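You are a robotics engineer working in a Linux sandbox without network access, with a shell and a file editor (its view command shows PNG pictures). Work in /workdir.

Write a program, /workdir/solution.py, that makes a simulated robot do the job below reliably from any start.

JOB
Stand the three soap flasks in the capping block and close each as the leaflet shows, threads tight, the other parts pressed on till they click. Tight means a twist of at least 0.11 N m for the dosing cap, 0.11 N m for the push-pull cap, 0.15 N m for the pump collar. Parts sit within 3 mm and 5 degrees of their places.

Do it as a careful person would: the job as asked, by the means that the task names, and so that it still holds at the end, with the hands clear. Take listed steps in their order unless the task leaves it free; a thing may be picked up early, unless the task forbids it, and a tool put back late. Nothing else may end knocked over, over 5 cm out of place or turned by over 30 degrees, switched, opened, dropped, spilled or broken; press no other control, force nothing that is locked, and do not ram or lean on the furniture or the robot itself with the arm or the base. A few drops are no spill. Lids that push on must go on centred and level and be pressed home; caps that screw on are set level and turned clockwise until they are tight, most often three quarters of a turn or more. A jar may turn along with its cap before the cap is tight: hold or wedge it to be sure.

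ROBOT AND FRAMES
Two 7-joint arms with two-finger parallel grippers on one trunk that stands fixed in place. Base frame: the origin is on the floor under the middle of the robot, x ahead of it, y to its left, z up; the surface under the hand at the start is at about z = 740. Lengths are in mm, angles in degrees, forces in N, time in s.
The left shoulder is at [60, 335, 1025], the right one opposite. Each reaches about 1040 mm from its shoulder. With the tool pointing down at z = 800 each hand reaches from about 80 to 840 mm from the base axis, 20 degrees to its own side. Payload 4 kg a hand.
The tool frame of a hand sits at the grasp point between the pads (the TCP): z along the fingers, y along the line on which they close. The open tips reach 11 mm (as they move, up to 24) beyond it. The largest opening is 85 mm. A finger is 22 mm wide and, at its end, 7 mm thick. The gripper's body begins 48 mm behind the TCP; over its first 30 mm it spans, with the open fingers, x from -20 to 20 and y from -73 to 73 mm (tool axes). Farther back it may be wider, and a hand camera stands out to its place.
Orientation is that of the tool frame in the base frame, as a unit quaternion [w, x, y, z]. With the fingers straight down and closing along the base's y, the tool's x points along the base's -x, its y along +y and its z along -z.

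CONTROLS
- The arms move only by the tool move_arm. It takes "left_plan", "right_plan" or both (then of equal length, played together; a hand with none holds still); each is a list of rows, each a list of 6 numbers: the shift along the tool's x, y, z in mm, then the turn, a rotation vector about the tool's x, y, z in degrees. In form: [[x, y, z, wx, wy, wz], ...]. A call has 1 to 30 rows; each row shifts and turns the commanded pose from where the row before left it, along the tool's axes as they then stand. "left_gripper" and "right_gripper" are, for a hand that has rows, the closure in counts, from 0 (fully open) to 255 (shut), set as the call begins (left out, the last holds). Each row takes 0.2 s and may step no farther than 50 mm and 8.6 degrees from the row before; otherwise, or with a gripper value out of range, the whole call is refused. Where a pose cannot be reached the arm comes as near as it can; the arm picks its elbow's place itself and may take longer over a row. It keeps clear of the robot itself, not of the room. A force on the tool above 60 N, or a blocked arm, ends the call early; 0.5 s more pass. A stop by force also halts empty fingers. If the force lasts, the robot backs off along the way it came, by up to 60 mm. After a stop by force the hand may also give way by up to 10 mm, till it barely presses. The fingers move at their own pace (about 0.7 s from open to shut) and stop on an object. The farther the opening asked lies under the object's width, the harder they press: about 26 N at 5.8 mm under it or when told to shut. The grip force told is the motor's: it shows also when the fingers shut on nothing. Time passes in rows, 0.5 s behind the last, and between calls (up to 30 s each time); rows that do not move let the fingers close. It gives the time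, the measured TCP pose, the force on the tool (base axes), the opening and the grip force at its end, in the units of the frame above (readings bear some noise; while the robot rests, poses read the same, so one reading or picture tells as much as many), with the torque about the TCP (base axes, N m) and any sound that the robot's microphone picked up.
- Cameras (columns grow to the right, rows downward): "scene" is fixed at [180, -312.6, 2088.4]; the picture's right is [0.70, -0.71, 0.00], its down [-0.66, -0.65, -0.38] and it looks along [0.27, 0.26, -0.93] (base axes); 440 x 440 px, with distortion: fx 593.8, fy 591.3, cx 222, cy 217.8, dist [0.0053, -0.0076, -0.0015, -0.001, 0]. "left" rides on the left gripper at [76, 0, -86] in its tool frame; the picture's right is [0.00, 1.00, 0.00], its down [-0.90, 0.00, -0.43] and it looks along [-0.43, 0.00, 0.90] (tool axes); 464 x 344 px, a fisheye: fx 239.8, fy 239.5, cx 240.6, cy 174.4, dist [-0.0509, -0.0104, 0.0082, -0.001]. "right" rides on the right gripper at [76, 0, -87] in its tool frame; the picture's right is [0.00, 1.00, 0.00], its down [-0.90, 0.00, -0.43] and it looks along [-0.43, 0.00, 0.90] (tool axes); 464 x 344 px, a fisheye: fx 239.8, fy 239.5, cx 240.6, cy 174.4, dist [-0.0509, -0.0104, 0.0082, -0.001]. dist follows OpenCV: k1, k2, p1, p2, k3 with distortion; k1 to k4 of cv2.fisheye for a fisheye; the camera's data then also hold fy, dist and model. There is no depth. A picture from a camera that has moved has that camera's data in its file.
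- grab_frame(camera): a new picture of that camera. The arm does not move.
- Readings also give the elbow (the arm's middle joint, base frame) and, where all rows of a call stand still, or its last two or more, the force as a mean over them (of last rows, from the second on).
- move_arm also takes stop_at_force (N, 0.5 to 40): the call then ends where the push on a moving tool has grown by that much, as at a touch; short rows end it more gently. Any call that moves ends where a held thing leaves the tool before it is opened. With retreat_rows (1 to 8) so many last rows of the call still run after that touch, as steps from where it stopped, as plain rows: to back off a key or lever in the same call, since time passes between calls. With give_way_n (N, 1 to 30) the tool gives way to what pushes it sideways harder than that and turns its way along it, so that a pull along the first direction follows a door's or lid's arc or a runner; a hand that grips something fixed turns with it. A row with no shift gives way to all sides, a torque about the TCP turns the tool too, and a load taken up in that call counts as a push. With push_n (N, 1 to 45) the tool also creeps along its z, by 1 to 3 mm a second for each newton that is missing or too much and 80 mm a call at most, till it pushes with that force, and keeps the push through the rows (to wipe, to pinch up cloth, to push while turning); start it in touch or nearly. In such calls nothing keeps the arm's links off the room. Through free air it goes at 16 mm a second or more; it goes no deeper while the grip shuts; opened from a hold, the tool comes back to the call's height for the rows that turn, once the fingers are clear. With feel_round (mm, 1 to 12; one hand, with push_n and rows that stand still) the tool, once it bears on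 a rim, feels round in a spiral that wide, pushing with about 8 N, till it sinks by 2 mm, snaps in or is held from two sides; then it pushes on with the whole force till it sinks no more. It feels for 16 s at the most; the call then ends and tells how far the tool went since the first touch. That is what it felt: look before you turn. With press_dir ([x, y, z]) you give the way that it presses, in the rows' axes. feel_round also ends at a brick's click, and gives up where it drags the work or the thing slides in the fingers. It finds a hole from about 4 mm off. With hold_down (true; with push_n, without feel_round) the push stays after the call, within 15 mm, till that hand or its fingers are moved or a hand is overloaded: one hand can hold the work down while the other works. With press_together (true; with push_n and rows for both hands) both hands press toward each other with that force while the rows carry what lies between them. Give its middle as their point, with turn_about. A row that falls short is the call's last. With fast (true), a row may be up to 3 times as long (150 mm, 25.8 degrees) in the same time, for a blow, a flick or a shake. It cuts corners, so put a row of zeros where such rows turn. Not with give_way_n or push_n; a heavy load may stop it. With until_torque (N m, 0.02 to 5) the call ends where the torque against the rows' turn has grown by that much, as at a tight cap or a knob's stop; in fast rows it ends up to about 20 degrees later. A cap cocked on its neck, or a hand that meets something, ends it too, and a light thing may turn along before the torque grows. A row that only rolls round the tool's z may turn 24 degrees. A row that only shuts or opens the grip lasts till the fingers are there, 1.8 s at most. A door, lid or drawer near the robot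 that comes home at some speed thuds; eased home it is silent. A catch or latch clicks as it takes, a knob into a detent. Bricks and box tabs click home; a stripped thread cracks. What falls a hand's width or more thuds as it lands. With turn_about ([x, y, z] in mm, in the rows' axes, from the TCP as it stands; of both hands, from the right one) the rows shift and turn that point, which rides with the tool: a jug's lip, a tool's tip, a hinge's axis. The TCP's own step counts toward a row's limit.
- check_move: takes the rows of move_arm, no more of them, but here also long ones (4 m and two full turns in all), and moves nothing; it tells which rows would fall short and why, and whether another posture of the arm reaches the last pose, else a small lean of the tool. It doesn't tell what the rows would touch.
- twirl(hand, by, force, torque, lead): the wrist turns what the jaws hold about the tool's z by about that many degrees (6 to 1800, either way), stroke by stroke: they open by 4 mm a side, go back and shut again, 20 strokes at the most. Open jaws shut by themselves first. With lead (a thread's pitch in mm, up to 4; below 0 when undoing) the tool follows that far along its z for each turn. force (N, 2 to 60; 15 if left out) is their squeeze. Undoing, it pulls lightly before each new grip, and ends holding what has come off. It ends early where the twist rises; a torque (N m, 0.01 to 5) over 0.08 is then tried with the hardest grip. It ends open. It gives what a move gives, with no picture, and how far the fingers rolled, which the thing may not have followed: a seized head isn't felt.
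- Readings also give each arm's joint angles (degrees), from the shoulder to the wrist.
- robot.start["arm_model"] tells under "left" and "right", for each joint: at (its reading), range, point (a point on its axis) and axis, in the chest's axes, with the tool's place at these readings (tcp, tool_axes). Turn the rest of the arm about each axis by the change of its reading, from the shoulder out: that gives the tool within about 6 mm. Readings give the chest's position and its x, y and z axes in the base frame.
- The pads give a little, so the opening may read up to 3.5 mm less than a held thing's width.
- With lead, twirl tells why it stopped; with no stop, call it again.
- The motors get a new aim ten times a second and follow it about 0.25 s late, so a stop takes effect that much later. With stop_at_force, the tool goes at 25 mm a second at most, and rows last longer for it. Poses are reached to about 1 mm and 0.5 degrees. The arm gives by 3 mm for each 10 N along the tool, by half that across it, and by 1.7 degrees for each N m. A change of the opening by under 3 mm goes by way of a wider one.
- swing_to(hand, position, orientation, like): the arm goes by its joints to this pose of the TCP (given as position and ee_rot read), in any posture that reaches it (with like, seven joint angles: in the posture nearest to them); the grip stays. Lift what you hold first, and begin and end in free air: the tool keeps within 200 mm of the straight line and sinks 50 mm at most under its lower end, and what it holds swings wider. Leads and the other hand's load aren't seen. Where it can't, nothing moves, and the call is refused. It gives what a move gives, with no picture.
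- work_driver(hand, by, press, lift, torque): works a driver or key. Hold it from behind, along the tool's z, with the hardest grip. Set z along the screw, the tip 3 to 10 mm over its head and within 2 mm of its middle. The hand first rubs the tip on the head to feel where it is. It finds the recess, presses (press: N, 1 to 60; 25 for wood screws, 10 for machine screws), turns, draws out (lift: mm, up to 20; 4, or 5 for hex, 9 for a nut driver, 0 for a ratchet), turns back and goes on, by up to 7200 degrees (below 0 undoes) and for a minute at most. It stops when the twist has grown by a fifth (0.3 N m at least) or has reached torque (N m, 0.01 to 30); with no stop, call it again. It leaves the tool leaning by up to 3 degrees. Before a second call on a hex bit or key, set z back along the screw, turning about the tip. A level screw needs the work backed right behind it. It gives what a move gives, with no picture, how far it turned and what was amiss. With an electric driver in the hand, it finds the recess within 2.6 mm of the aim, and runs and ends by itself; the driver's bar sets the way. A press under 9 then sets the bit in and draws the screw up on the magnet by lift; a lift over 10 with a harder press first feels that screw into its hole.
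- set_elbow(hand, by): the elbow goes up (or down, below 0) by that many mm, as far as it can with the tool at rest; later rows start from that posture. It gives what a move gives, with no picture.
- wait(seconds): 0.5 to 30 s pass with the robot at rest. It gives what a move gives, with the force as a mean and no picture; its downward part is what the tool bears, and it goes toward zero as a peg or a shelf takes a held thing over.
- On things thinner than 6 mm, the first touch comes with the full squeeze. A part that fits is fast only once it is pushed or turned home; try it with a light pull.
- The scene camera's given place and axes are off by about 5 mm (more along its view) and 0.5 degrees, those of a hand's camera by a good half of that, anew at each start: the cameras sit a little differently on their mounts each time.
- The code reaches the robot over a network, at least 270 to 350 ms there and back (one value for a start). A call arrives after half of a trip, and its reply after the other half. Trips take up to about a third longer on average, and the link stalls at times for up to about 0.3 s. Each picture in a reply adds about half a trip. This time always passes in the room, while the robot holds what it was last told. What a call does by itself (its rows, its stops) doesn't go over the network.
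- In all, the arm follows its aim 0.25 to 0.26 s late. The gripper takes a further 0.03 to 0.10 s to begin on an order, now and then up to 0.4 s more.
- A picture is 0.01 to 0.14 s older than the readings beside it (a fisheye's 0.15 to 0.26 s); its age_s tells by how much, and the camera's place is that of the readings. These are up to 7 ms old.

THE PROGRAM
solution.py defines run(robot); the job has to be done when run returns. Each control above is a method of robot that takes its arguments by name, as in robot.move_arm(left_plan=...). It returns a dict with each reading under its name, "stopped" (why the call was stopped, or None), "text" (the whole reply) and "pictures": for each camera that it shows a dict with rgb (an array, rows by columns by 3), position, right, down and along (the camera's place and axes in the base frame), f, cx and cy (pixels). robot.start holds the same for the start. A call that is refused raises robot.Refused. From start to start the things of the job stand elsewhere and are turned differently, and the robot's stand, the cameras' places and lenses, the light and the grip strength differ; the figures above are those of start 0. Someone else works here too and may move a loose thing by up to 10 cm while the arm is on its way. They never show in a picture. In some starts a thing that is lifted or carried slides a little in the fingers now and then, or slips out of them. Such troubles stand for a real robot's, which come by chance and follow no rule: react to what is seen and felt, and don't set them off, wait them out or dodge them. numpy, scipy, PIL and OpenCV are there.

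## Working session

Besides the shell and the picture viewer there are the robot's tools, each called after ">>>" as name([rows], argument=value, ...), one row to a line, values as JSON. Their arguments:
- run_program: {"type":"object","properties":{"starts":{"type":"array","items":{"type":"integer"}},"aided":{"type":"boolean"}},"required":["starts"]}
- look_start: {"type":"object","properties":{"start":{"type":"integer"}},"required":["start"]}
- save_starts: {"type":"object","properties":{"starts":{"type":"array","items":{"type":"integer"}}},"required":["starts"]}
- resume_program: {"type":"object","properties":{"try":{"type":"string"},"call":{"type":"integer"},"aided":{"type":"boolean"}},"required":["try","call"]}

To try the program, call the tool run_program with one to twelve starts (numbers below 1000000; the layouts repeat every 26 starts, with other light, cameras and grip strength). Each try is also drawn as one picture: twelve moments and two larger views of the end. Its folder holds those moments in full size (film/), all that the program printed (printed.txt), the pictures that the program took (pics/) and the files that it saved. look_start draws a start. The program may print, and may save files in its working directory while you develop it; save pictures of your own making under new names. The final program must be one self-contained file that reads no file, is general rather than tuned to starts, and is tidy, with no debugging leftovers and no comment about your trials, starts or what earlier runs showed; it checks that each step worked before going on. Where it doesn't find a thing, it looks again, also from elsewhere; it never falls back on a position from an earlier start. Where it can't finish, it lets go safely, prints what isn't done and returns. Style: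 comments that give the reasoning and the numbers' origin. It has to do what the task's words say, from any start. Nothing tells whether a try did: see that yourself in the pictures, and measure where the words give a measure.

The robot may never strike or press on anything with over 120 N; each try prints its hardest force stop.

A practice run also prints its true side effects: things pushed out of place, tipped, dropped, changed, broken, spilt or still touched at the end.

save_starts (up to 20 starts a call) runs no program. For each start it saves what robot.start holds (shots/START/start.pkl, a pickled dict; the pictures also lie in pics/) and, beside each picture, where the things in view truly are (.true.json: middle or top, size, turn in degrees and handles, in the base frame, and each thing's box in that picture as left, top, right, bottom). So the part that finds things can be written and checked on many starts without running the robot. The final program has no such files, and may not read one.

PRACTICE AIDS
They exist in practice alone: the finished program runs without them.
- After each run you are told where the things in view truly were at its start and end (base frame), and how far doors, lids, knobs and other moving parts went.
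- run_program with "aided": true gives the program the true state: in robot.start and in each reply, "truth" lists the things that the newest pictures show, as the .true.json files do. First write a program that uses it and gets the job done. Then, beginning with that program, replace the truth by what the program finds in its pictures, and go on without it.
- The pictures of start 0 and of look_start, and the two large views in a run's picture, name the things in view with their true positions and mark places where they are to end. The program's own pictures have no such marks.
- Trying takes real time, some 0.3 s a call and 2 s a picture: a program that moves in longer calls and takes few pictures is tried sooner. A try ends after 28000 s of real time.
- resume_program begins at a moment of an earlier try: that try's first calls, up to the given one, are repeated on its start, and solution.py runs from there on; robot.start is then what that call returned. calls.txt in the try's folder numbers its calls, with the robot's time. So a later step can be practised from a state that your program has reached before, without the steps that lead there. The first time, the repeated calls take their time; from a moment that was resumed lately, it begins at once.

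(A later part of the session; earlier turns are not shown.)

View /workdir/runs/021_start16/film.png

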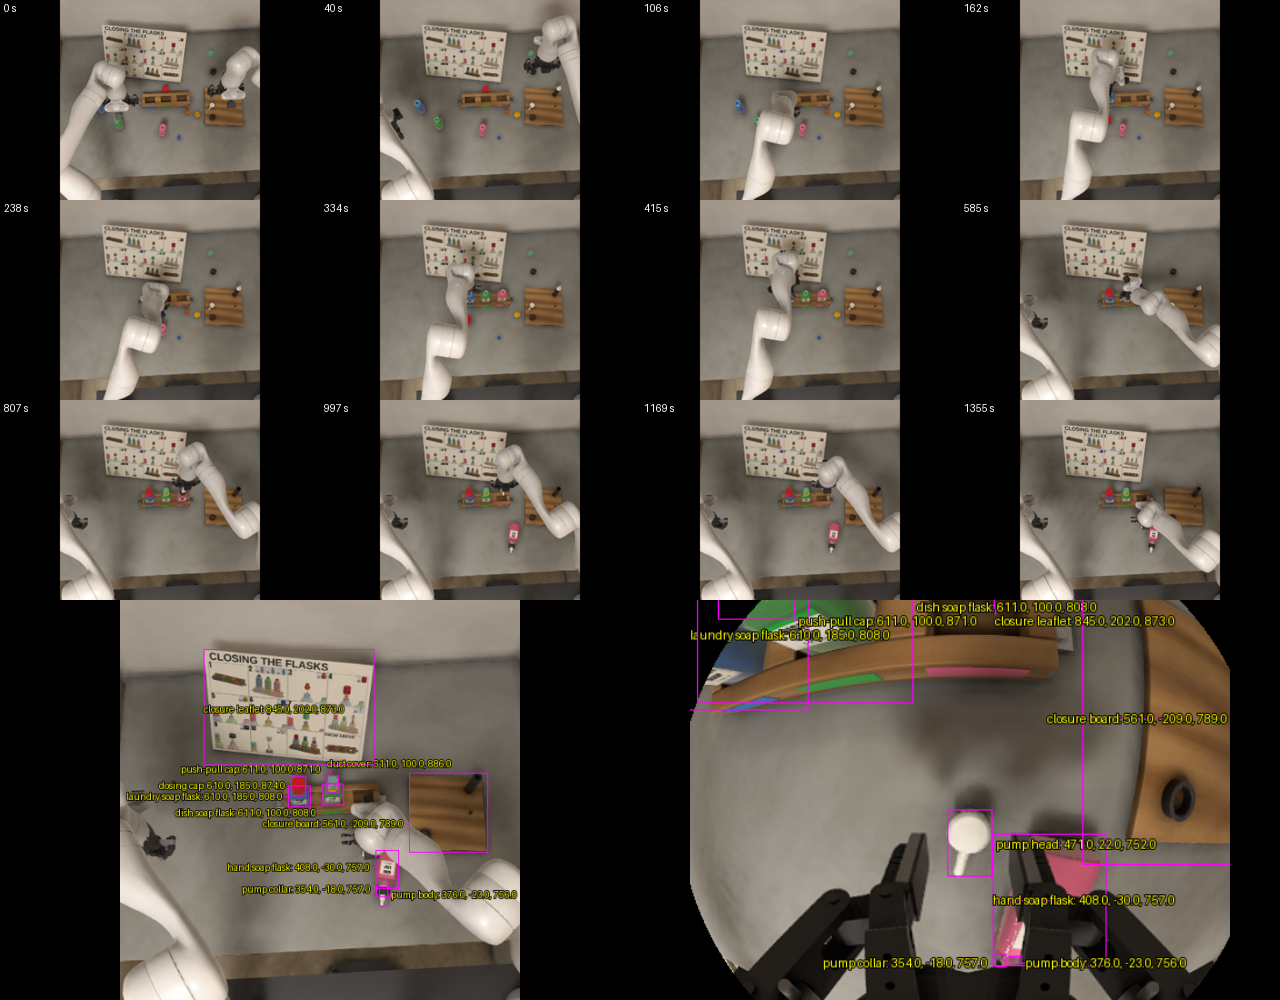

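```bash
cd /workdir && ls && ls src dev runs && wc -l src/* && cat src/a_head.py src/b_things.py src/c_vision.py
```

```text
dev
pics
runs
shots
solution.py
src
start0
dev:
a.png
b.png
base.py
build.sh
cal1.py
cam.py
data.py
dims.py
ev1.py
exp.py
lay.py
mock.py
model.py
mont.py
mounts.pkl
o.py
pl.sh
prof
run1.py
run2.py
run3.py
scene0.png
scene1.png
scene2.png
scenes.pkl
show.py
t1.py
t2.py
tail.py
tr.sh
truth.pkl
vis.py
x1.py

runs:
003_start1
004_start3
005_start3
006_start3
007_start7
008_start7
009_start0
010_start0
011_start0
012_start0
013_start0
014_start0
015_start0
016_start0
017_start0
018_start0
018_start1
018_start2
018_start3
019_start10
019_start11
019_start12
019_start13
019_start14
019_start4
019_start5
019_start6
019_start7
019_start8
019_start9
020_start15
020_start16
020_start17
020_start18
020_start19
020_start20
020_start21
020_start22
020_start23
020_start24
020_start25
021_start0
021_start11
021_start12
021_start15
021_start16
021_start19
021_start2
021_start4
021_start5
021_start6
021_start7
021_start8

src:
a_head.py
b_things.py
c_vision.py
d_scene.py
e_arm.py
f_plan.py
g_job.py
   64 src/a_head.py
  121 src/b_things.py
  322 src/c_vision.py
  217 src/d_scene.py
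  193 src/e_arm.py
  304 src/f_plan.py
  300 src/g_job.py
 1521 total
"""Stand three soap flasks in the capping block and close them as the leaflet shows.

Lengths are in mm, angles in degrees, forces in N, torques in N m.
"""
from functools import lru_cache
from itertools import permutations, product, takewhile

import cv2
import numpy as np
from scipy.spatial.transform import Rotation

# ---------------------------------------------------------------- geometry

UP = np.array([0.0, 0.0, 1.0])
EYE = np.eye(3)
DOWN = np.diag([-1.0, 1.0, -1.0])  # fingers down, closing along the base's y


def turn(vector):
    """Rotation matrix of a rotation vector in degrees."""
    return cv2.Rodrigues(np.radians(np.array(vector, float)))[0]


def turn_vector(R):
    return Rotation.from_matrix(R).as_rotvec(degrees=True)


def yawed(angle):
    return turn([0, 0, angle])


def tool(yaw, lean=0.0):
    """Hand pointing down. With yaw 0 its camera is on the robot's side; lean > 0 lifts the camera."""
    return yawed(yaw) @ turn([0, lean, 0]) @ DOWN


def unit(v):
    return v / (np.sqrt(np.einsum('...i,...i', v, v))[..., None] + 1e-12)


def wrap(angle):
    return (np.asarray(angle) + 180) % 360 - 180


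def heading(v):
    return float(np.degrees(np.arctan2(v[1], v[0])))


def angle_between(a, b):
    return float(np.degrees(np.arccos(np.clip(unit(a) @ unit(b), -1, 1))))


def ramp(x, zero, one):
    return np.clip((x - zero) / (one - zero), 0, 1)


def corners(low, high):
    return np.array([[x, y, z] for x in (low[0], high[0]) for y in (low[1], high[1]) for z in (low[2], high[2])], float)


def box_distance(X, low, high):
    gaps = [np.maximum(a - X[..., i], X[..., i] - b) for i, (a, b) in enumerate(zip(low, high))]
    return np.sqrt(sum(np.maximum(gap, 0) ** 2 for gap in gaps)) + np.minimum(np.maximum.reduce(gaps), 0)


# ---------------------------------------------------------------- the things

TABLE = 740.0  # height of the bench top, from the task


class Shape:
    """A solid as a union of convex pieces. Its origin is the middle of its base, z is its axis."""

    def __init__(self, colour, pieces):
        self.colour = colour
        self.pieces = pieces
        self.points = np.vstack(pieces)
        self.bounds = self.points.min(0), self.points.max(0)
        self.piece_bounds = [(piece.min(0), piece.max(0)) for piece in pieces]
        self.height = self.points[:, 2].max()
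        self.radius = np.hypot(self.points[:, 0], self.points[:, 1]).max()
        self.girth = self.points[:, 1].max()  # the radius, leaving out a spout


def rings(*sections, at=(0, 0)):
    """Convex piece spanned by circles, each given as (height, radius)."""
    a = np.radians(np.arange(0, 360, 15))
    return np.vstack([np.c_[at[0] + r * np.cos(a), at[1] + r * np.sin(a), np.full(len(a), h)] for h, r in sections])


def ovals(*sections):
    """Convex piece spanned by superellipses, each given as (height, half length, half width, exponent)."""
    a = np.radians(np.arange(5, 360, 10))
    c, s = np.cos(a), np.sin(a)
    return np.vstack([np.c_[x * np.sign(c) * np.abs(c) ** (2 / n), y * np.sign(s) * np.abs(s) ** (2 / n),
                            np.full(len(a), h)] for h, x, y, n in sections])


def flask_shape(colour, neck):
    body = ovals((0, 26, 16.3, 4.2), (85, 26, 16.8, 4.2), (94, 22.8, 16.8, 3), (103, neck, neck, 2))
    return Shape(colour, [body, rings((103, neck), (120, neck))])


SPOUT = rings((0, 3), (31.5, 3)) @ turn([0, 90, 0]).T + [0, 0, 19.5]
SHAPES = {
    'blue flask': flask_shape('blue', 14.5),
    'green flask': flask_shape('green', 11),
    'pink flask': flask_shape('pink', 11.7),
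    'insert': Shape('orange', [rings((0, 10.3), (9, 10.3)), rings((9, 13), (11, 13)), rings((11, 8), (27, 7))]),
    'dosing cap': Shape('red', [rings((0, 17.5), (38, 18), (40, 16))]),
    'push-pull cap': Shape('yellow', [rings((0, 15.3), (16.5, 15.3)), rings((16, 10.5), (21, 10.5)),
                                      rings((21, 4.3), (36, 4.3))]),
    'nozzle': Shape('navy', [rings((0, 8.6), (16.5, 9.2), (18, 7.8))]),
    'dust cover': Shape('mint', [rings((0, 13), (27, 13.8), (29, 12))]),
    'collar': Shape('black', [rings((0, 16.5), (16.5, 16.5), (18, 15))]),
    'pump head': Shape('white', [rings((17.5, 12.5), (24, 12.5)), SPOUT]),
    'pump': Shape('white', [rings((85, 12.5), (87, 12.5)), rings((87, 7), (102, 7)), rings((102, 4), (116, 4))]),
    'tube': Shape('black', [rings((0, 10), (88, 10))]),
    'ring': Shape('black', [rings((0, 16.5), (12, 16.5))]),
    'peg': Shape('black', [rings((0, 4), (16, 4))]),
    'board': Shape('wood', [corners((-105, -100, 0), (105, 100, 10))]),
    'block': Shape('block', [corners((-35.7, -126.5, 0), (35.7, 126.5, 36))]),
    'leaflet': Shape('paper', [np.array([[x, y, z] for y in (-210, 210) for x, z in ((0, 0), (140, 265))], float)]),
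}
PITCH, POCKET_FLOOR = 84.2, 8.0  # spacing of the block's pockets, and their floor over the bench
ON_BOARD = {'tube': (68, -62, 10), 'peg': (0, -62, 10), 'ring': (-66, 62, 10)}
SHEET = np.array([-0.883, 0, 0.469])  # the leaflet's normal: it leans back by 28 degrees
CUPS = ('dosing cap', 'nozzle', 'dust cover', 'collar')  # their outline is the same either way up
FLASKS = ('blue flask', 'green flask', 'pink flask')
PARTS = ('insert', 'dosing cap', 'push-pull cap', 'nozzle', 'dust cover', 'collar', 'pump head')
# The leaflet's steps after the flasks, in its order. For each part: its flask, and the height of its base
# over the flask's base where it stops if it misses, where it rests when set on, and where it ends.
SEATS = {'insert': ('blue flask', 120, 113, 111), 'dosing cap': ('blue flask', 120, 112, 106),
         'push-pull cap': ('green flask', 120, 111, 105), 'nozzle': ('green flask', 141, 138, 128),
         'dust cover': ('green flask', 146, 126, 123), 'pump': ('pink flask', 120, 35, 35),
         'collar': ('pink flask', 122, 113, 107), 'pump head': ('pink flask', 151, 148, 139)}
ORDER = FLASKS + tuple(SEATS)


class Thing:
    def __init__(self, name, p, R=EYE):
        self.name, self.shape = name, SHAPES[name]
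        self.p, self.R = np.array(p, float), np.array(R, float)
        self.match = 0.0  # how well its outline agreed with the pictures, 0 to 1

    def moved(self, p=None, R=None):
        return Thing(self.name, self.p if p is None else p, self.R if R is None else R)

    def nudged(self, change):
        """Shifted by the first three numbers and turned about its middle by the last three."""
        Q, middle = turn(change[3:]), self.middle
        return self.moved(middle + change[:3] + Q @ (self.p - middle), Q @ self.R)

    def at(self, local):
        return np.asarray(local, float) @ self.R.T + self.p

    @property
    def middle(self):
        return self.at([0, 0, self.shape.height / 2])

    @property
    def tilt(self):
        return angle_between(self.R[:, 2], UP)

    def distance(self, X):
        """Signed distance of the points X from the thing's hull."""
        L, shape = (X - self.p) @ self.R, self.shape
        if self.name == 'leaflet':
            # Its foot plate and prop fill the space behind it.
            return np.maximum(box_distance(L, (0, -210, 0), (193, 210, 265)), L @ SHEET)
        if self.name == 'block':
            solid = np.minimum(box_distance(L, *shape.bounds), box_distance(L, (-14, -150, 0), (14, 150, 8)))
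            L = L - np.clip(np.round(L[..., 1:2] / PITCH), -1, 1) * [0, PITCH, 0]
            return np.maximum(solid, -box_distance(L, (-17.7, -27, POCKET_FLOOR), (17.7, 27, 200)))
        if self.name == 'board':
            return box_distance(L, *shape.bounds)
        nearest, r = np.inf, np.hypot(L[..., 0], L[..., 1])
        for low, high in shape.piece_bounds:
            if abs(low[0] + high[1]) < 0.01:  # a round piece
                piece = box_distance(np.stack([r, L[..., 2]], -1), (-high[0], low[2]), (high[0], high[2]))
            else:
                piece = box_distance(L, low, high)
            nearest = np.minimum(nearest, piece)
        return nearest


# ---------------------------------------------------------------- pictures

def tip_reach(opening):
    """How far the fingertips stand beyond the TCP; the linkage draws them back as it opens."""
    return float(np.interp(opening, [18, 32, 45, 58, 72, 85], [24, 23.3, 22, 19.7, 16.2, 11]))


def finger_boxes(opening):
    """Pad, backing and knuckle of both fingers, as (low, high) corners in the tool frame."""
    w, tip = opening / 2, tip_reach(opening)
    right = [((-11, w, tip - 38), (11, w + 7.5, tip)),
             ((-11, w, tip - 40), (11, w + 13, tip - 7)),
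             ((-15, w, tip - 58), (15, w + 30, tip - 38))]
    return right + [((a[0], -b[1], a[2]), (b[0], -a[1], b[2])) for a, b in right]


# Hue, its tolerance and the saturation at the rim of each plastic, once the bench is balanced to grey.
COLOURS = {'blue': (216, 16, 0.14), 'green': (125, 13, 0.13), 'pink': (341, 12, 0.12),
           'orange': (22, 7, 0.55), 'red': (357, 9, 0.40), 'yellow': (47, 8, 0.48),
           'navy': (220, 18, 0.30), 'mint': (146, 11, 0.20), 'wood': (32, 9, 0.25)}


class Camera:
    """A hand's camera: its lens, its colour cast and the correction of its mounting."""

    def __init__(self, picture):
        self.focal = np.array([picture['f'], picture['fy']])
        self.centre = np.array([picture['cx'], picture['cy']])
        self.dist = np.array(picture['dist'], float)
        self.cast = np.ones(3)
        self.mount = np.zeros(6)  # shift and turn in the camera's own axes
        rows, columns = picture['rgb'].shape[:2]
        uv = (np.dstack(np.meshgrid(np.arange(columns), np.arange(rows))) - self.centre) / self.focal
        radius = np.linalg.norm(uv, axis=2)
        angles = np.linspace(0, 1.5, 300)
        off_axis = np.interp(radius, self.bent(angles), angles)
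        self.rays = np.dstack([unit(uv) * np.sin(off_axis)[..., None], np.cos(off_axis)])
        self.lit = radius < 1.0  # the fisheye's corners are black

    def bent(self, angle):
        return angle * np.polyval(np.r_[self.dist[::-1], 1], angle ** 2)

    def pixels(self, local):
        angle = np.minimum(np.arctan2(np.hypot(local[..., 0], local[..., 1]), local[..., 2]), 1.4)
        return self.centre + self.focal * unit(local[..., :2]) * self.bent(angle)[..., None]


class View:
    """One picture of a hand's camera, with the pose and the opening that the hand had."""

    def __init__(self, camera, picture, hand_p, hand_R, opening):
        self.camera, self.rgb = camera, picture['rgb'].astype(np.float32)
        self.given_p = np.array(picture['position'], float)
        self.given_R = np.c_[picture['right'], picture['down'], picture['along']]
        self.hand_p, self.hand_R, self.opening = hand_p, hand_R, opening
        self.maps = {}
        self.clear = camera.lit & ~self.gripper_mask()

    def pose(self, mount=None):
        mount = self.camera.mount if mount is None else mount
        return self.given_p + self.given_R @ mount[:3], self.given_R @ turn(mount[3:])

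    def pixels(self, X):
        p, R = self.pose()
        return self.camera.pixels((X - p) @ R)

    def gripper_mask(self):
        # 1.5 mm of margin for the mounting error; the linkage runs from the knuckles to the palm.
        boxes = [corners(np.subtract(a, 1.5), np.add(b, 1.5)) for a, b in finger_boxes(self.opening)]
        w, z = self.opening / 2, tip_reach(self.opening) - 42
        for side in (1, -1):
            knuckle, root = corners((-21, w - 8, z - 10), (21, w + 32, z)), corners((-21, 0, -85), (21, 76, -62))
            boxes.append(np.vstack([knuckle, root]) * [1, side, 1])
        boxes.append(corners((-38, -40, -105), (38, 40, -68)))
        mask = np.zeros(self.rgb.shape[:2], np.uint8)
        for box in boxes:
            # Midpoints too, since the fisheye bends straight edges.
            points = ((box[:, None] + box[None]) / 2).reshape(-1, 3) @ self.hand_R.T + self.hand_p
            cv2.fillConvexPoly(mask, cv2.convexHull(self.pixels(points).round().astype(np.int32)), 1)
        return mask > 0

    def covered_by(self, leaflet):
        """The pixels that show the leaflet, whose drawings have the parts' own colours."""
        if 'leaflet' not in self.maps:
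            eye, R = self.pose()
            eye, rays = (eye - leaflet.p) @ leaflet.R, self.camera.rays @ (R.T @ leaflet.R)
            reach = -(eye @ SHEET) / np.minimum(rays @ SHEET, -1e-6)
            hit = eye + rays * reach[..., None]
            self.maps['leaflet'] = (np.abs(hit[..., 1]) < 212) & (hit[..., 2] > 0) & (hit[..., 2] < 268)
        return self.maps['leaflet']

    def sample(self, image, X):
        """The image's values where the points X appear, and whether they are in plain sight."""
        u, v = np.moveaxis(self.pixels(X).round().astype(int), -1, 0)
        rows, columns = self.clear.shape
        inside = (u >= 0) & (u < columns) & (v >= 0) & (v < rows)
        u, v = np.clip(u, 0, columns - 1), np.clip(v, 0, rows - 1)
        return image[v, u], inside & self.clear[v, u]

    def likeness(self, colour):
        """For each pixel, from 0 to 1: how much it looks like that colour."""
        if 'hsv' not in self.maps:
            self.maps['hsv'] = cv2.split(cv2.cvtColor(self.rgb / self.camera.cast.astype(np.float32), cv2.COLOR_RGB2HSV))
        if colour not in self.maps:
            hue, saturation, value = self.maps['hsv']
            if colour in COLOURS:
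                middle, tolerance, rim = COLOURS[colour]
                like = ramp(180 - np.abs(np.abs(hue - middle) - 180), 1.3 * tolerance, 0.7 * tolerance)
                like *= ramp(saturation, rim - 0.1, rim + 0.1) * ramp(value, 15, 30)
            elif colour == 'block':
                like = ramp(saturation, 0.15, 0.35)
            elif colour == 'paper':
                level, ok = self.sample(value, bench_plane(TABLE)[10:-30:3, 35:-30:3])
                # Sunlit bench and walls are bright too, but only the leaflet has thin dark lines all over.
                paper = cv2.morphologyEx(value, cv2.MORPH_CLOSE, np.ones((7, 7))) + 1
                like = ramp(paper / np.median(level[ok]), 1.0, 1.25) * ramp(saturation, 0.35, 0.25)
                lines = cv2.blur(ramp(1 - value / paper, 0.1, 0.2) * like * self.clear, (41, 41))
                like *= ramp(lines, 0.01, 0.03)
            else:
                # Black and white are told by the brightness against the surroundings, as the arm's shadow halves it.
                ratio = value / self.surroundings(value)
                if colour == 'black':
                    like = ramp(ratio, 0.75, 0.45) * ramp(saturation * ratio, 0.3, 0.2)
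                else:
                    like = ramp(ratio, 1.1, 1.35) * ramp(saturation, 0.25, 0.12)
            self.maps[colour] = like.astype(np.float32)
        return self.maps[colour]

    def surroundings(self, value):
        small = np.where(self.clear, value, np.median(value[self.clear]))[::4, ::4]
        small = cv2.medianBlur(np.clip(small, 1, 255).astype(np.uint8), 21)
        return cv2.resize(small, value.shape[::-1]).astype(np.float32)


BENCH_X, BENCH_Y, CELL = np.arange(280, 1080, 4.0), np.arange(-600, 680, 4.0), 4.0


def bench_plane(z):
    return np.stack(np.broadcast_arrays(BENCH_X[:, None], BENCH_Y[None], z), -1).astype(float)


def balance(camera, views):
    """The bench is grey and fills most of the survey, so its median colour is the camera's cast."""
    seen = [view.sample(view.rgb, bench_plane(TABLE)[10:-30:3, 35:-30:3]) for view in views]
    colours = np.vstack([rgb[ok] for rgb, ok in seen]) + 1
    camera.cast = np.median(colours / colours.mean(1, keepdims=True), 0)


def vote(views, colour, z, leaflet=None):
    """Map of the bench at height z: the share of the views that show the colour there."""
    plane = bench_plane(z)
    total, count = 0.0, 0.5
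    for view in views:
        like, ok = view.sample(view.likeness(colour), plane)
        if leaflet is not None:
            ok &= ~view.sample(view.covered_by(leaflet), plane)[0]
        total, count = total + like * ok, count + ok
    return (total / count).astype(np.float32)


def peaks(score, count, apart):
    score, found = score.copy(), []
    for _ in range(count):
        i, j = np.unravel_index(np.argmax(score), score.shape)
        found.append((float(score[i, j]), np.array([BENCH_X[i], BENCH_Y[j]])))
        cv2.circle(score, (int(j), int(i)), int(apart / CELL), -9, -1)
    return found


def slab_score(votes, half_x, half_y, yaw, shift=0.0, behind=True, border=16):
    """Mean vote within a turned rectangle less the mean vote in a border round it."""
    n = int((np.hypot(half_x + abs(shift), half_y) + border) / CELL) + 1
    grid = np.stack(np.broadcast_arrays(*np.ogrid[-n:n + 1, -n:n + 1], 0), -1) * CELL @ yawed(yaw)
    outside = np.maximum(np.abs(grid[..., 0] - shift) - half_x, np.abs(grid[..., 1]) - half_y)
    inner, outer = outside <= 0, (outside > 0) & (outside <= border)
    if not behind:
        outer &= grid[..., 0] < shift + half_x
    return cv2.filter2D(votes, -1, inner / inner.sum() - outer / outer.sum(), borderType=cv2.BORDER_CONSTANT)


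class Outline:
    """The pixels of one view that lie near a thing's outline, in mm on a plane through the thing."""

    def __init__(self, view, thing, softness, others=()):
        camera = view.camera
        self.view, (self.eye, R) = view, view.pose()
        sight = thing.at(thing.shape.points.mean(0)) - self.eye
        self.range, along = np.linalg.norm(sight), unit(sight)
        across = unit(np.cross(R[:, 1], along))
        self.axes = np.c_[across, np.cross(along, across), along]
        self.pixel = self.range / camera.focal[0]
        self.soft = max(softness, 0.7 * self.pixel)
        self.usable = False
        points = thing.at(thing.shape.points)
        if np.min(unit(points - self.eye) @ along) < 0.3 or along @ R[:, 2] < 0.45:
            return
        uv = view.pixels(np.vstack([points, (points + points[::-1]) / 2]))
        margin = 5 * self.soft / self.pixel + 0.1 * np.ptp(uv, axis=0).max()
        low, high = np.maximum(uv.min(0) - margin, 0).astype(int), np.maximum(uv.max(0) + margin, 0).astype(int)
        stride = int(1 + np.sqrt(np.prod(high - low) / 8000))
        window = np.s_[low[1]:high[1]:stride, low[0]:high[0]:stride]
        clear = view.clear[window]
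        rays, like = camera.rays[window][clear] @ R.T, view.likeness(thing.shape.colour)[window][clear]
        self.xy = self.flat(rays)
        distance = self.distance(thing)
        band = np.flatnonzero(np.abs(distance) < 4 * self.soft)
        if len(band) > 500:
            band = band[np.linspace(0, len(band) - 1, 500).astype(int)]
        steps, extent = np.arange(self.range - 4, 40, -5.0)[:70], np.abs(self.xy[band]).max(initial=0) * 1.4
        for other in others:
            near = steps[other.distance(self.eye + along * steps[:, None]) < extent]
            if len(near) and len(band):
                band = band[other.distance(self.eye + rays[band] * near[:, None, None]).min(0) > 1.5]
        self.xy, self.like, distance = self.xy[band], like[band], distance[band]
        if len(band) < 25:
            return
        # Only an outline that is seen on at least half of its round tells where the thing is.
        sectors = (np.arctan2(self.xy[:, 1], self.xy[:, 0]) * 6 / np.pi // 1)[distance > 0]
        self.share = len(set(sectors)) / 12
        self.usable = self.share >= 0.5 and np.sum(distance < 0) > 8

    def flat(self, directions):
        local = directions @ self.axes
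        return local[:, :2] * (self.range / np.maximum(local[:, 2:], 1e-3))

    def distance(self, thing):
        """Signed distance of the pixels from the thing's silhouette."""
        nearest = np.inf
        for piece in thing.shape.pieces:
            points = self.flat(thing.at(piece) - self.eye)
            hull = points[cv2.convexHull(points.astype(np.float32), returnPoints=False)[:, 0]]
            normals = unit(np.roll(hull, -1, 0) - hull)[:, ::-1] * [1, -1]
            nearest = np.minimum(nearest, (normals @ self.xy.T - np.sum(normals * hull, 1)[:, None]).max(0))
        return nearest

    def residual(self, thing, grown=0.0):
        cover = 0.5 - 0.5 * np.tanh((self.distance(thing) - grown * self.pixel) / (2 * self.soft))
        # This weight makes one view worth about a third of a pixel, on the scale of the priors.
        return (cover - self.like) * np.sqrt(500 * self.share / len(cover))

    def match(self, thing):
        """The colour's share just inside the outline less its share just outside."""
        distance = self.distance(thing)
        inside, outside = distance < -0.5 * self.soft, distance > 0.5 * self.soft
        return self.like[inside].mean() - self.like[outside].mean() if inside.any() and outside.any() else 0.0


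def fit(thing, views, spread, others=(), softness=(2.0, 0.0), axes=EYE):
    """Move the thing till its outline agrees with the views.

    spread: how far it may plausibly shift along and turn about the given axes; 0 holds it fast.
    """
    spread = np.array(spread, float)
    free = np.flatnonzero(spread)

    def placed(x):
        change = np.zeros(6)
        change[free] = x[:-1]
        return thing.nudged(np.r_[axes @ change[:3], axes @ change[3:]])

    # The last unknown is how much blur and the colour threshold swell the outline, in pixels.
    x, scale, outlines = np.zeros(len(free) + 1), np.r_[spread[free], 0.3], []
    for soft in softness:
        outlines = [o for o in (Outline(view, placed(x), soft, others) for view in views) if o.usable]
        if not outlines:
            return thing.moved()

        def residual(x):
            guess = placed(x)
            return np.concatenate([o.residual(guess, x[-1]) for o in outlines] + [x / scale])

        for _ in range(8):
            r = residual(x)
            J = np.stack([(residual(x + step) - r) / 0.1 for step in 0.1 * np.eye(len(x))], 1)
            step = -np.linalg.solve(J.T @ J, J.T @ r)
            x = x + step * min(1, 8 / (np.abs(step).max() + 1e-9))
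            if np.abs(step).max() < 0.05 + 0.1 * soft:
                break
    result = placed(x)
    result.match = float(sum(o.match(result) * o.share for o in outlines) / (sum(o.share for o in outlines) + 0.1))
    return result


def calibrate(things, views, softness, others=(), spread=(10, 10, 0, 0, 0, 10)):
    """Correct the cameras' mountings, and the things' places with them, till all views agree."""
    cameras = list({id(view.camera): view.camera for view in views}.values())
    size = 6 * (len(cameras) + len(things))
    # The mountings are off by about 3 mm and 0.3 degrees, says the task.
    scale = np.r_[np.tile([3, 3, 3, 0.4, 0.4, 0.4], len(cameras)), np.tile(np.maximum(spread, 1e-3), len(things))]
    for soft in softness:
        H, g = np.diag(scale ** -2.0), np.zeros(size)
        g[:6 * len(cameras)] = np.concatenate([camera.mount for camera in cameras])
        g /= scale ** 2
        for i, thing in enumerate(things):
            screens = [other for other in others if other is not thing and other.name != 'board'
                       and other.distance(thing.middle) < 150]
            for view in views:
                outline = Outline(view, thing, soft, screens)
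                if not outline.usable:
                    continue
                r = outline.residual(thing)
                J = np.stack([outline.residual(thing.nudged(step)) - r for step in 0.1 * np.eye(6)], 1) / 0.1
                swell = (outline.residual(thing, 0.1) - r) / 0.1
                swell /= np.sqrt(swell @ swell + 1)
                J, r = J - np.outer(swell, swell @ J), r - swell * (swell @ r)
                # A camera that shifts or turns sees what it would see if the thing moved the other way.
                eye, R = view.pose()
                link, j, k = np.zeros((6, size)), 6 * cameras.index(view.camera), 6 * (len(cameras) + i)
                link[:3, j:j + 3] = link[3:, j + 3:j + 6] = -R
                link[:3, j + 3:j + 6] = np.radians(np.cross(thing.middle - eye, R.T).T)
                link[:, k:k + 6] = np.eye(6)
                weight = (0.02 + max(outline.match(thing), 0)) ** 2
                H += weight * link.T @ (J.T @ J) @ link
                g += weight * link.T @ (J.T @ r)
        step = -np.linalg.solve(H, g).reshape(-1, 6)
        for camera, change in zip(cameras, step):
            camera.mount = camera.mount + change
        for thing, change in zip(things, step[len(cameras):]):
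            better = thing.nudged(change)
            thing.p, thing.R = better.p, better.R
```

```bash
cd /workdir && cat src/d_scene.py
```

```text
# ---------------------------------------------------------------- finding the things

SIDE_WALL, BACK_WALL = 600, 480  # from the block, which is bolted to the bench, to the walls on its right and behind it
STANDING, TURNING, FREE = (15, 15, 0, 0, 0, 0), (15, 15, 0, 0, 0, 30), (10, 10, 6, 25, 25, 25)


def best_of(things):
    return max(things, key=lambda thing: thing.match)


def nearest(views, thing, count=6):
    """The closest of the views that have the thing in sight."""
    seeing = [view for view in views if view.sample(view.clear, thing.middle)[1]]
    return sorted(seeing, key=lambda view: np.linalg.norm(view.given_p - thing.middle))[:count]


class Scene:
    """What is known of the bench: every thing's last seen pose."""

    def __init__(self):
        self.things = {}
        self.pockets = {}  # flask name -> offset of its pocket along the block
        self.mounted = []  # names of the things that are in their final places

    def __getitem__(self, name):
        return self.things[name]

    def others(self, *names):
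        return [thing for name, thing in self.things.items() if name not in names]

    def screens(self, thing):
        """Things near enough to hide a part of this one. The board only ever lies under it."""
        return [other for other in self.others(thing.name, 'board') if other.distance(thing.middle) < 150]

    def floor(self, xy):
        """Height of what a small thing would stand on at this place."""
        heights = np.arange(TABLE + 40, TABLE, -0.5)
        column = np.c_[np.tile(xy[:2], (len(heights), 1)), heights]
        solid = np.min([self[name].distance(column) for name in ('block', 'board')], 0) <= 0
        return heights[solid].max() if solid.any() else TABLE

    @property
    def wall(self):
        return self['block'].p[1] - SIDE_WALL

    def copy(self, *without):
        scene = Scene()
        scene.things = {thing.name: thing for thing in self.others(*without)}
        scene.pockets, scene.mounted = self.pockets, list(self.mounted)
        return scene

    def loose(self):
        return [self[name] for name in FLASKS + PARTS if name in self.things and name not in self.mounted]

    def seat(self, name):
        """The pose in which the thing is to end."""
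        block = self['block']
        if name in FLASKS:
            return Thing(name, block.at([0, self.pockets[name], POCKET_FLOOR]), block.R @ yawed(90))
        flask, _, _, home = SEATS[name]
        return Thing(name, self[flask].p + UP * home, block.R @ yawed(180))

    def entry(self, name):
        """How far over its seat the thing has to be to clear all that is under it."""
        seat = self.seat(name)
        under = [self[other] for other in self.stack(seat)[1:]] + [self['block']]
        return max(thing.p[2] + thing.shape.height for thing in under) - seat.p[2]

    def stack(self, thing):
        """Names of the thing and of all that is mounted on the same axis."""
        return [thing.name] + [name for name in self.mounted if np.linalg.norm((self[name].p - thing.p)[:2]) < 20]

    def gap(self, X, radius, skip=()):
        """The least distance between these spheres and the room or the things, but for those to skip."""
        # Heights are known well and fingers have to come close to the bench, so those gaps count fourfold.
        under = X[:, 2] - radius
        gaps = [4 * (under.min() - TABLE), np.min(X[:, 1] - radius) - self.wall - 8,
                self['block'].p[0] + BACK_WALL - 8 - np.max(X[:, 0] + radius)]
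        for thing in self.others(*skip):
            x, y, z = thing.middle
            size = thing.shape.radius + thing.shape.height / 2 + 35
            near = np.flatnonzero(under < z + (size if thing.R[2, 2] < 0.99 else thing.shape.height / 2 + 35))
            near = near[np.hypot(X[near, 0] - x, X[near, 1] - y) < size + radius[near]]
            if len(near):
                gap = np.min(thing.distance(X[near]) - radius[near])
                gaps.append(4 * gap if thing.name == 'board' else gap - 10 * (thing.name == 'leaflet'))
        return min(gaps)

    def track(self, name, views):
        """The thing as these views show it near its last place, or None if it is not there."""
        was = self[name]
        now = fit(was, views, TURNING, self.screens(was), (3, 1.5, 0))
        if now.match < 0.2:
            return None
        self.things[name] = now
        return now

    def find_slab(self, views, name, votes):
        half_x, half_y, _ = SHAPES[name].bounds[1]
        _, xy, yaw = max((peaks(slab_score(votes, half_x, half_y, yaw), 1, 0)[0] + (yaw,) for yaw in range(-90, 90, 6)),
                         key=lambda found: found[0])
        return fit(Thing(name, [*xy, TABLE], yawed(yaw)), views, TURNING, softness=(4, 2))

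    def find_block(self, views):
        """The block, turned so that its labels face along its own -x, and the label of each pocket."""
        block = self.find_slab(views, 'block', vote(views, 'block', TABLE + 20))
        readings = []
        for side in (block, block.moved(R=block.R @ yawed(180))):
            facing = [view for view in views if (view.pose()[0] - side.p) @ side.R[:, 0] < -80]
            score = np.zeros((3, 3))
            for view in facing:
                for i, name in enumerate(FLASKS):
                    for j in range(3):
                        patch = side.at([[-35, (j - 1) * PITCH + y, z] for y in (-15, -5, 5, 15) for z in (14, 18, 22)])
                        like, ok = view.sample(view.likeness(SHAPES[name].colour), patch)
                        score[i, j] += np.mean(like * ok)
            order = max(permutations(range(3)), key=lambda order: score[range(3), order].sum())
            readings.append((score[range(3), order].sum(), side, order))
        strength, side, order = max(readings, key=lambda reading: reading[0])
        side.match = block.match if strength > 1 else 0.0
        self.pockets = {name: (j - 1) * PITCH for name, j in zip(FLASKS, order)}
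        return side

    def find_board(self, views):
        """The board is nearly square; the black tube and ring on it tell how it is turned."""
        votes = vote(views, 'wood', TABLE + 8) * (self['block'].distance(bench_plane(TABLE + 8)) > 20)
        board = self.find_slab(views, 'board', votes.astype(np.float32))

        def blackness(guess):
            tube = guess.at(np.array(ON_BOARD['tube']) + np.outer([10, 30, 50, 70], UP))
            return sum(np.sum(np.multiply(*view.sample(view.likeness('black'), tube))) for view in views)

        board = max((board.moved(R=board.R @ yawed(a)) for a in (0, 90, 180, 270)), key=blackness)
        return fit(board, views, TURNING, softness=(2, 0))

    def find_leaflet(self, views):
        """A bright sheet that rises from the bench, with bare bench before its foot."""
        low, high = vote(views, 'paper', TABLE + 10), vote(views, 'paper', TABLE + 120)
        found = [peaks(slab_score(low, 30, 210, yaw, shift=32, behind=False)
                       + slab_score(high, 20, 210, yaw, shift=70, behind=False), 1, 0)[0] + (yaw,)
                 for yaw in range(-40, 41, 4)]
        _, xy, yaw = max(found, key=lambda f: f[0])
        return fit(Thing('leaflet', [*xy, TABLE], yawed(yaw)), views, TURNING, softness=(6, 3))

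    def find_flask(self, views, name):
        colour = SHAPES[name].colour
        score = sum(vote(views, colour, TABLE + z) for z in (20, 50, 80, 105))
        score *= self['leaflet'].distance(bench_plane(TABLE + 60)) > 10
        guess = Thing(name, [*peaks(cv2.GaussianBlur(score, (0, 0), 2), 1, 0)[0][1], TABLE])
        views, screens = nearest(views, guess), self.screens(guess)
        guess = best_of([fit(guess.moved(R=yawed(yaw)), views, TURNING, screens, (3,)) for yaw in (0, 60, 120)])
        return fit(guess, views, TURNING, screens, (1.5, 0))

    def spot_part(self, views, name):
        """The likeliest place of a small part, taken as standing."""
        shape, z = SHAPES[name], TABLE + 5 + 0.6 * SHAPES[name].height
        votes, plane = vote(views, shape.colour, z, self['leaflet']), bench_plane(z)
        score = cv2.GaussianBlur(votes, (0, 0), 1.3) - cv2.GaussianBlur(votes, (0, 0), 6)
        for other in self.others(name, 'board'):
            # The board's black ring and tube look like the collar, so they get a wide berth.
            score[other.distance(plane - UP * 10 * (other.name == 'ring')) < (10 if other.shape.colour == shape.colour else 4)] = -1
        spots = peaks(score, 3, 25)
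        return best_of([self.standing(views, Thing(name, [*xy, self.floor(xy)]))
                        for strength, xy in spots if strength >= 0.4 * spots[0][0]] or [Thing(name, [*spots[0][1], TABLE])])

    def standing(self, views, guess):
        views, screens = nearest(views, guess), self.screens(guess)
        guess = fit(guess, views, STANDING, screens, (3, 1.5))
        guess.p[2] = self.floor(guess.p) + (0 if guess.tilt < 90 else guess.shape.height)
        if guess.name == 'pump head':
            guess = best_of([fit(guess.moved(R=yawed(yaw)), views, TURNING, screens, (1.5,)) for yaw in range(0, 360, 45)])
        return fit(guess, views, TURNING, screens, (0,))

    def settle(self, views, upright):
        """Decide whether a part stands, leans, lies or stands on its head."""
        views, screens, shape = nearest(views, upright), self.screens(upright), upright.shape
        middle = np.r_[upright.middle[:2], upright.p[2] + 0.85 * shape.girth]
        ends_alike = upright.name in CUPS
        attitudes = [yawed(yaw) @ turn([0, 90, 0]) for yaw in range(0, 180 if ends_alike else 360, 60)]
        if upright.name == 'pump head':
            attitudes = [R @ yawed(spout) for R in attitudes for spout in (-80, 80)]
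        if not ends_alike:
            attitudes.append(DOWN)
        guesses = [upright] + [upright.moved(middle - R[:, 2] * shape.height / 2, R) for R in attitudes]
        loose = fit(best_of([fit(guess, views, FREE, screens, (1.5,)) for guess in guesses]), views, FREE, screens, (0,))
        self.debug = upright, loose
        if loose.tilt > 10 and loose.match > upright.match + 0.03:
            upright = loose
        return self.open_end_down(views, upright) if ends_alike else upright

    def open_end_down(self, views, cup):
        return cup

    def survey(self, views):
        self.things['block'] = self.find_block(views)
        self.things['leaflet'] = self.find_leaflet(views)
        self.set_board(self.find_board(views))
        for name in FLASKS:
            self.things[name] = self.find_flask(views, name)
        for name in PARTS:
            self.things[name] = self.spot_part(views, name)
        marks = [thing for thing in self.others('leaflet', *ON_BOARD) if thing.match > 0.2]
        calibrate(marks, views, (2.5, 1.5, 0), self.others())
        self.set_board(self['board'])
        for name in PARTS:
            self.things[name] = self.settle(views, self.spot_part(views, name))
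        marks = [thing for thing in self.others('leaflet', *ON_BOARD) if thing.tilt < 1]
        calibrate(marks, views, (0, 0), self.others())
        self.set_board(self['board'])
        self.things['pump'] = Thing('pump', self['tube'].p + 3 * UP)

    def set_board(self, board):
        self.things['board'] = board
        for name, place in ON_BOARD.items():
            self.things[name] = Thing(name, board.at(place))
```

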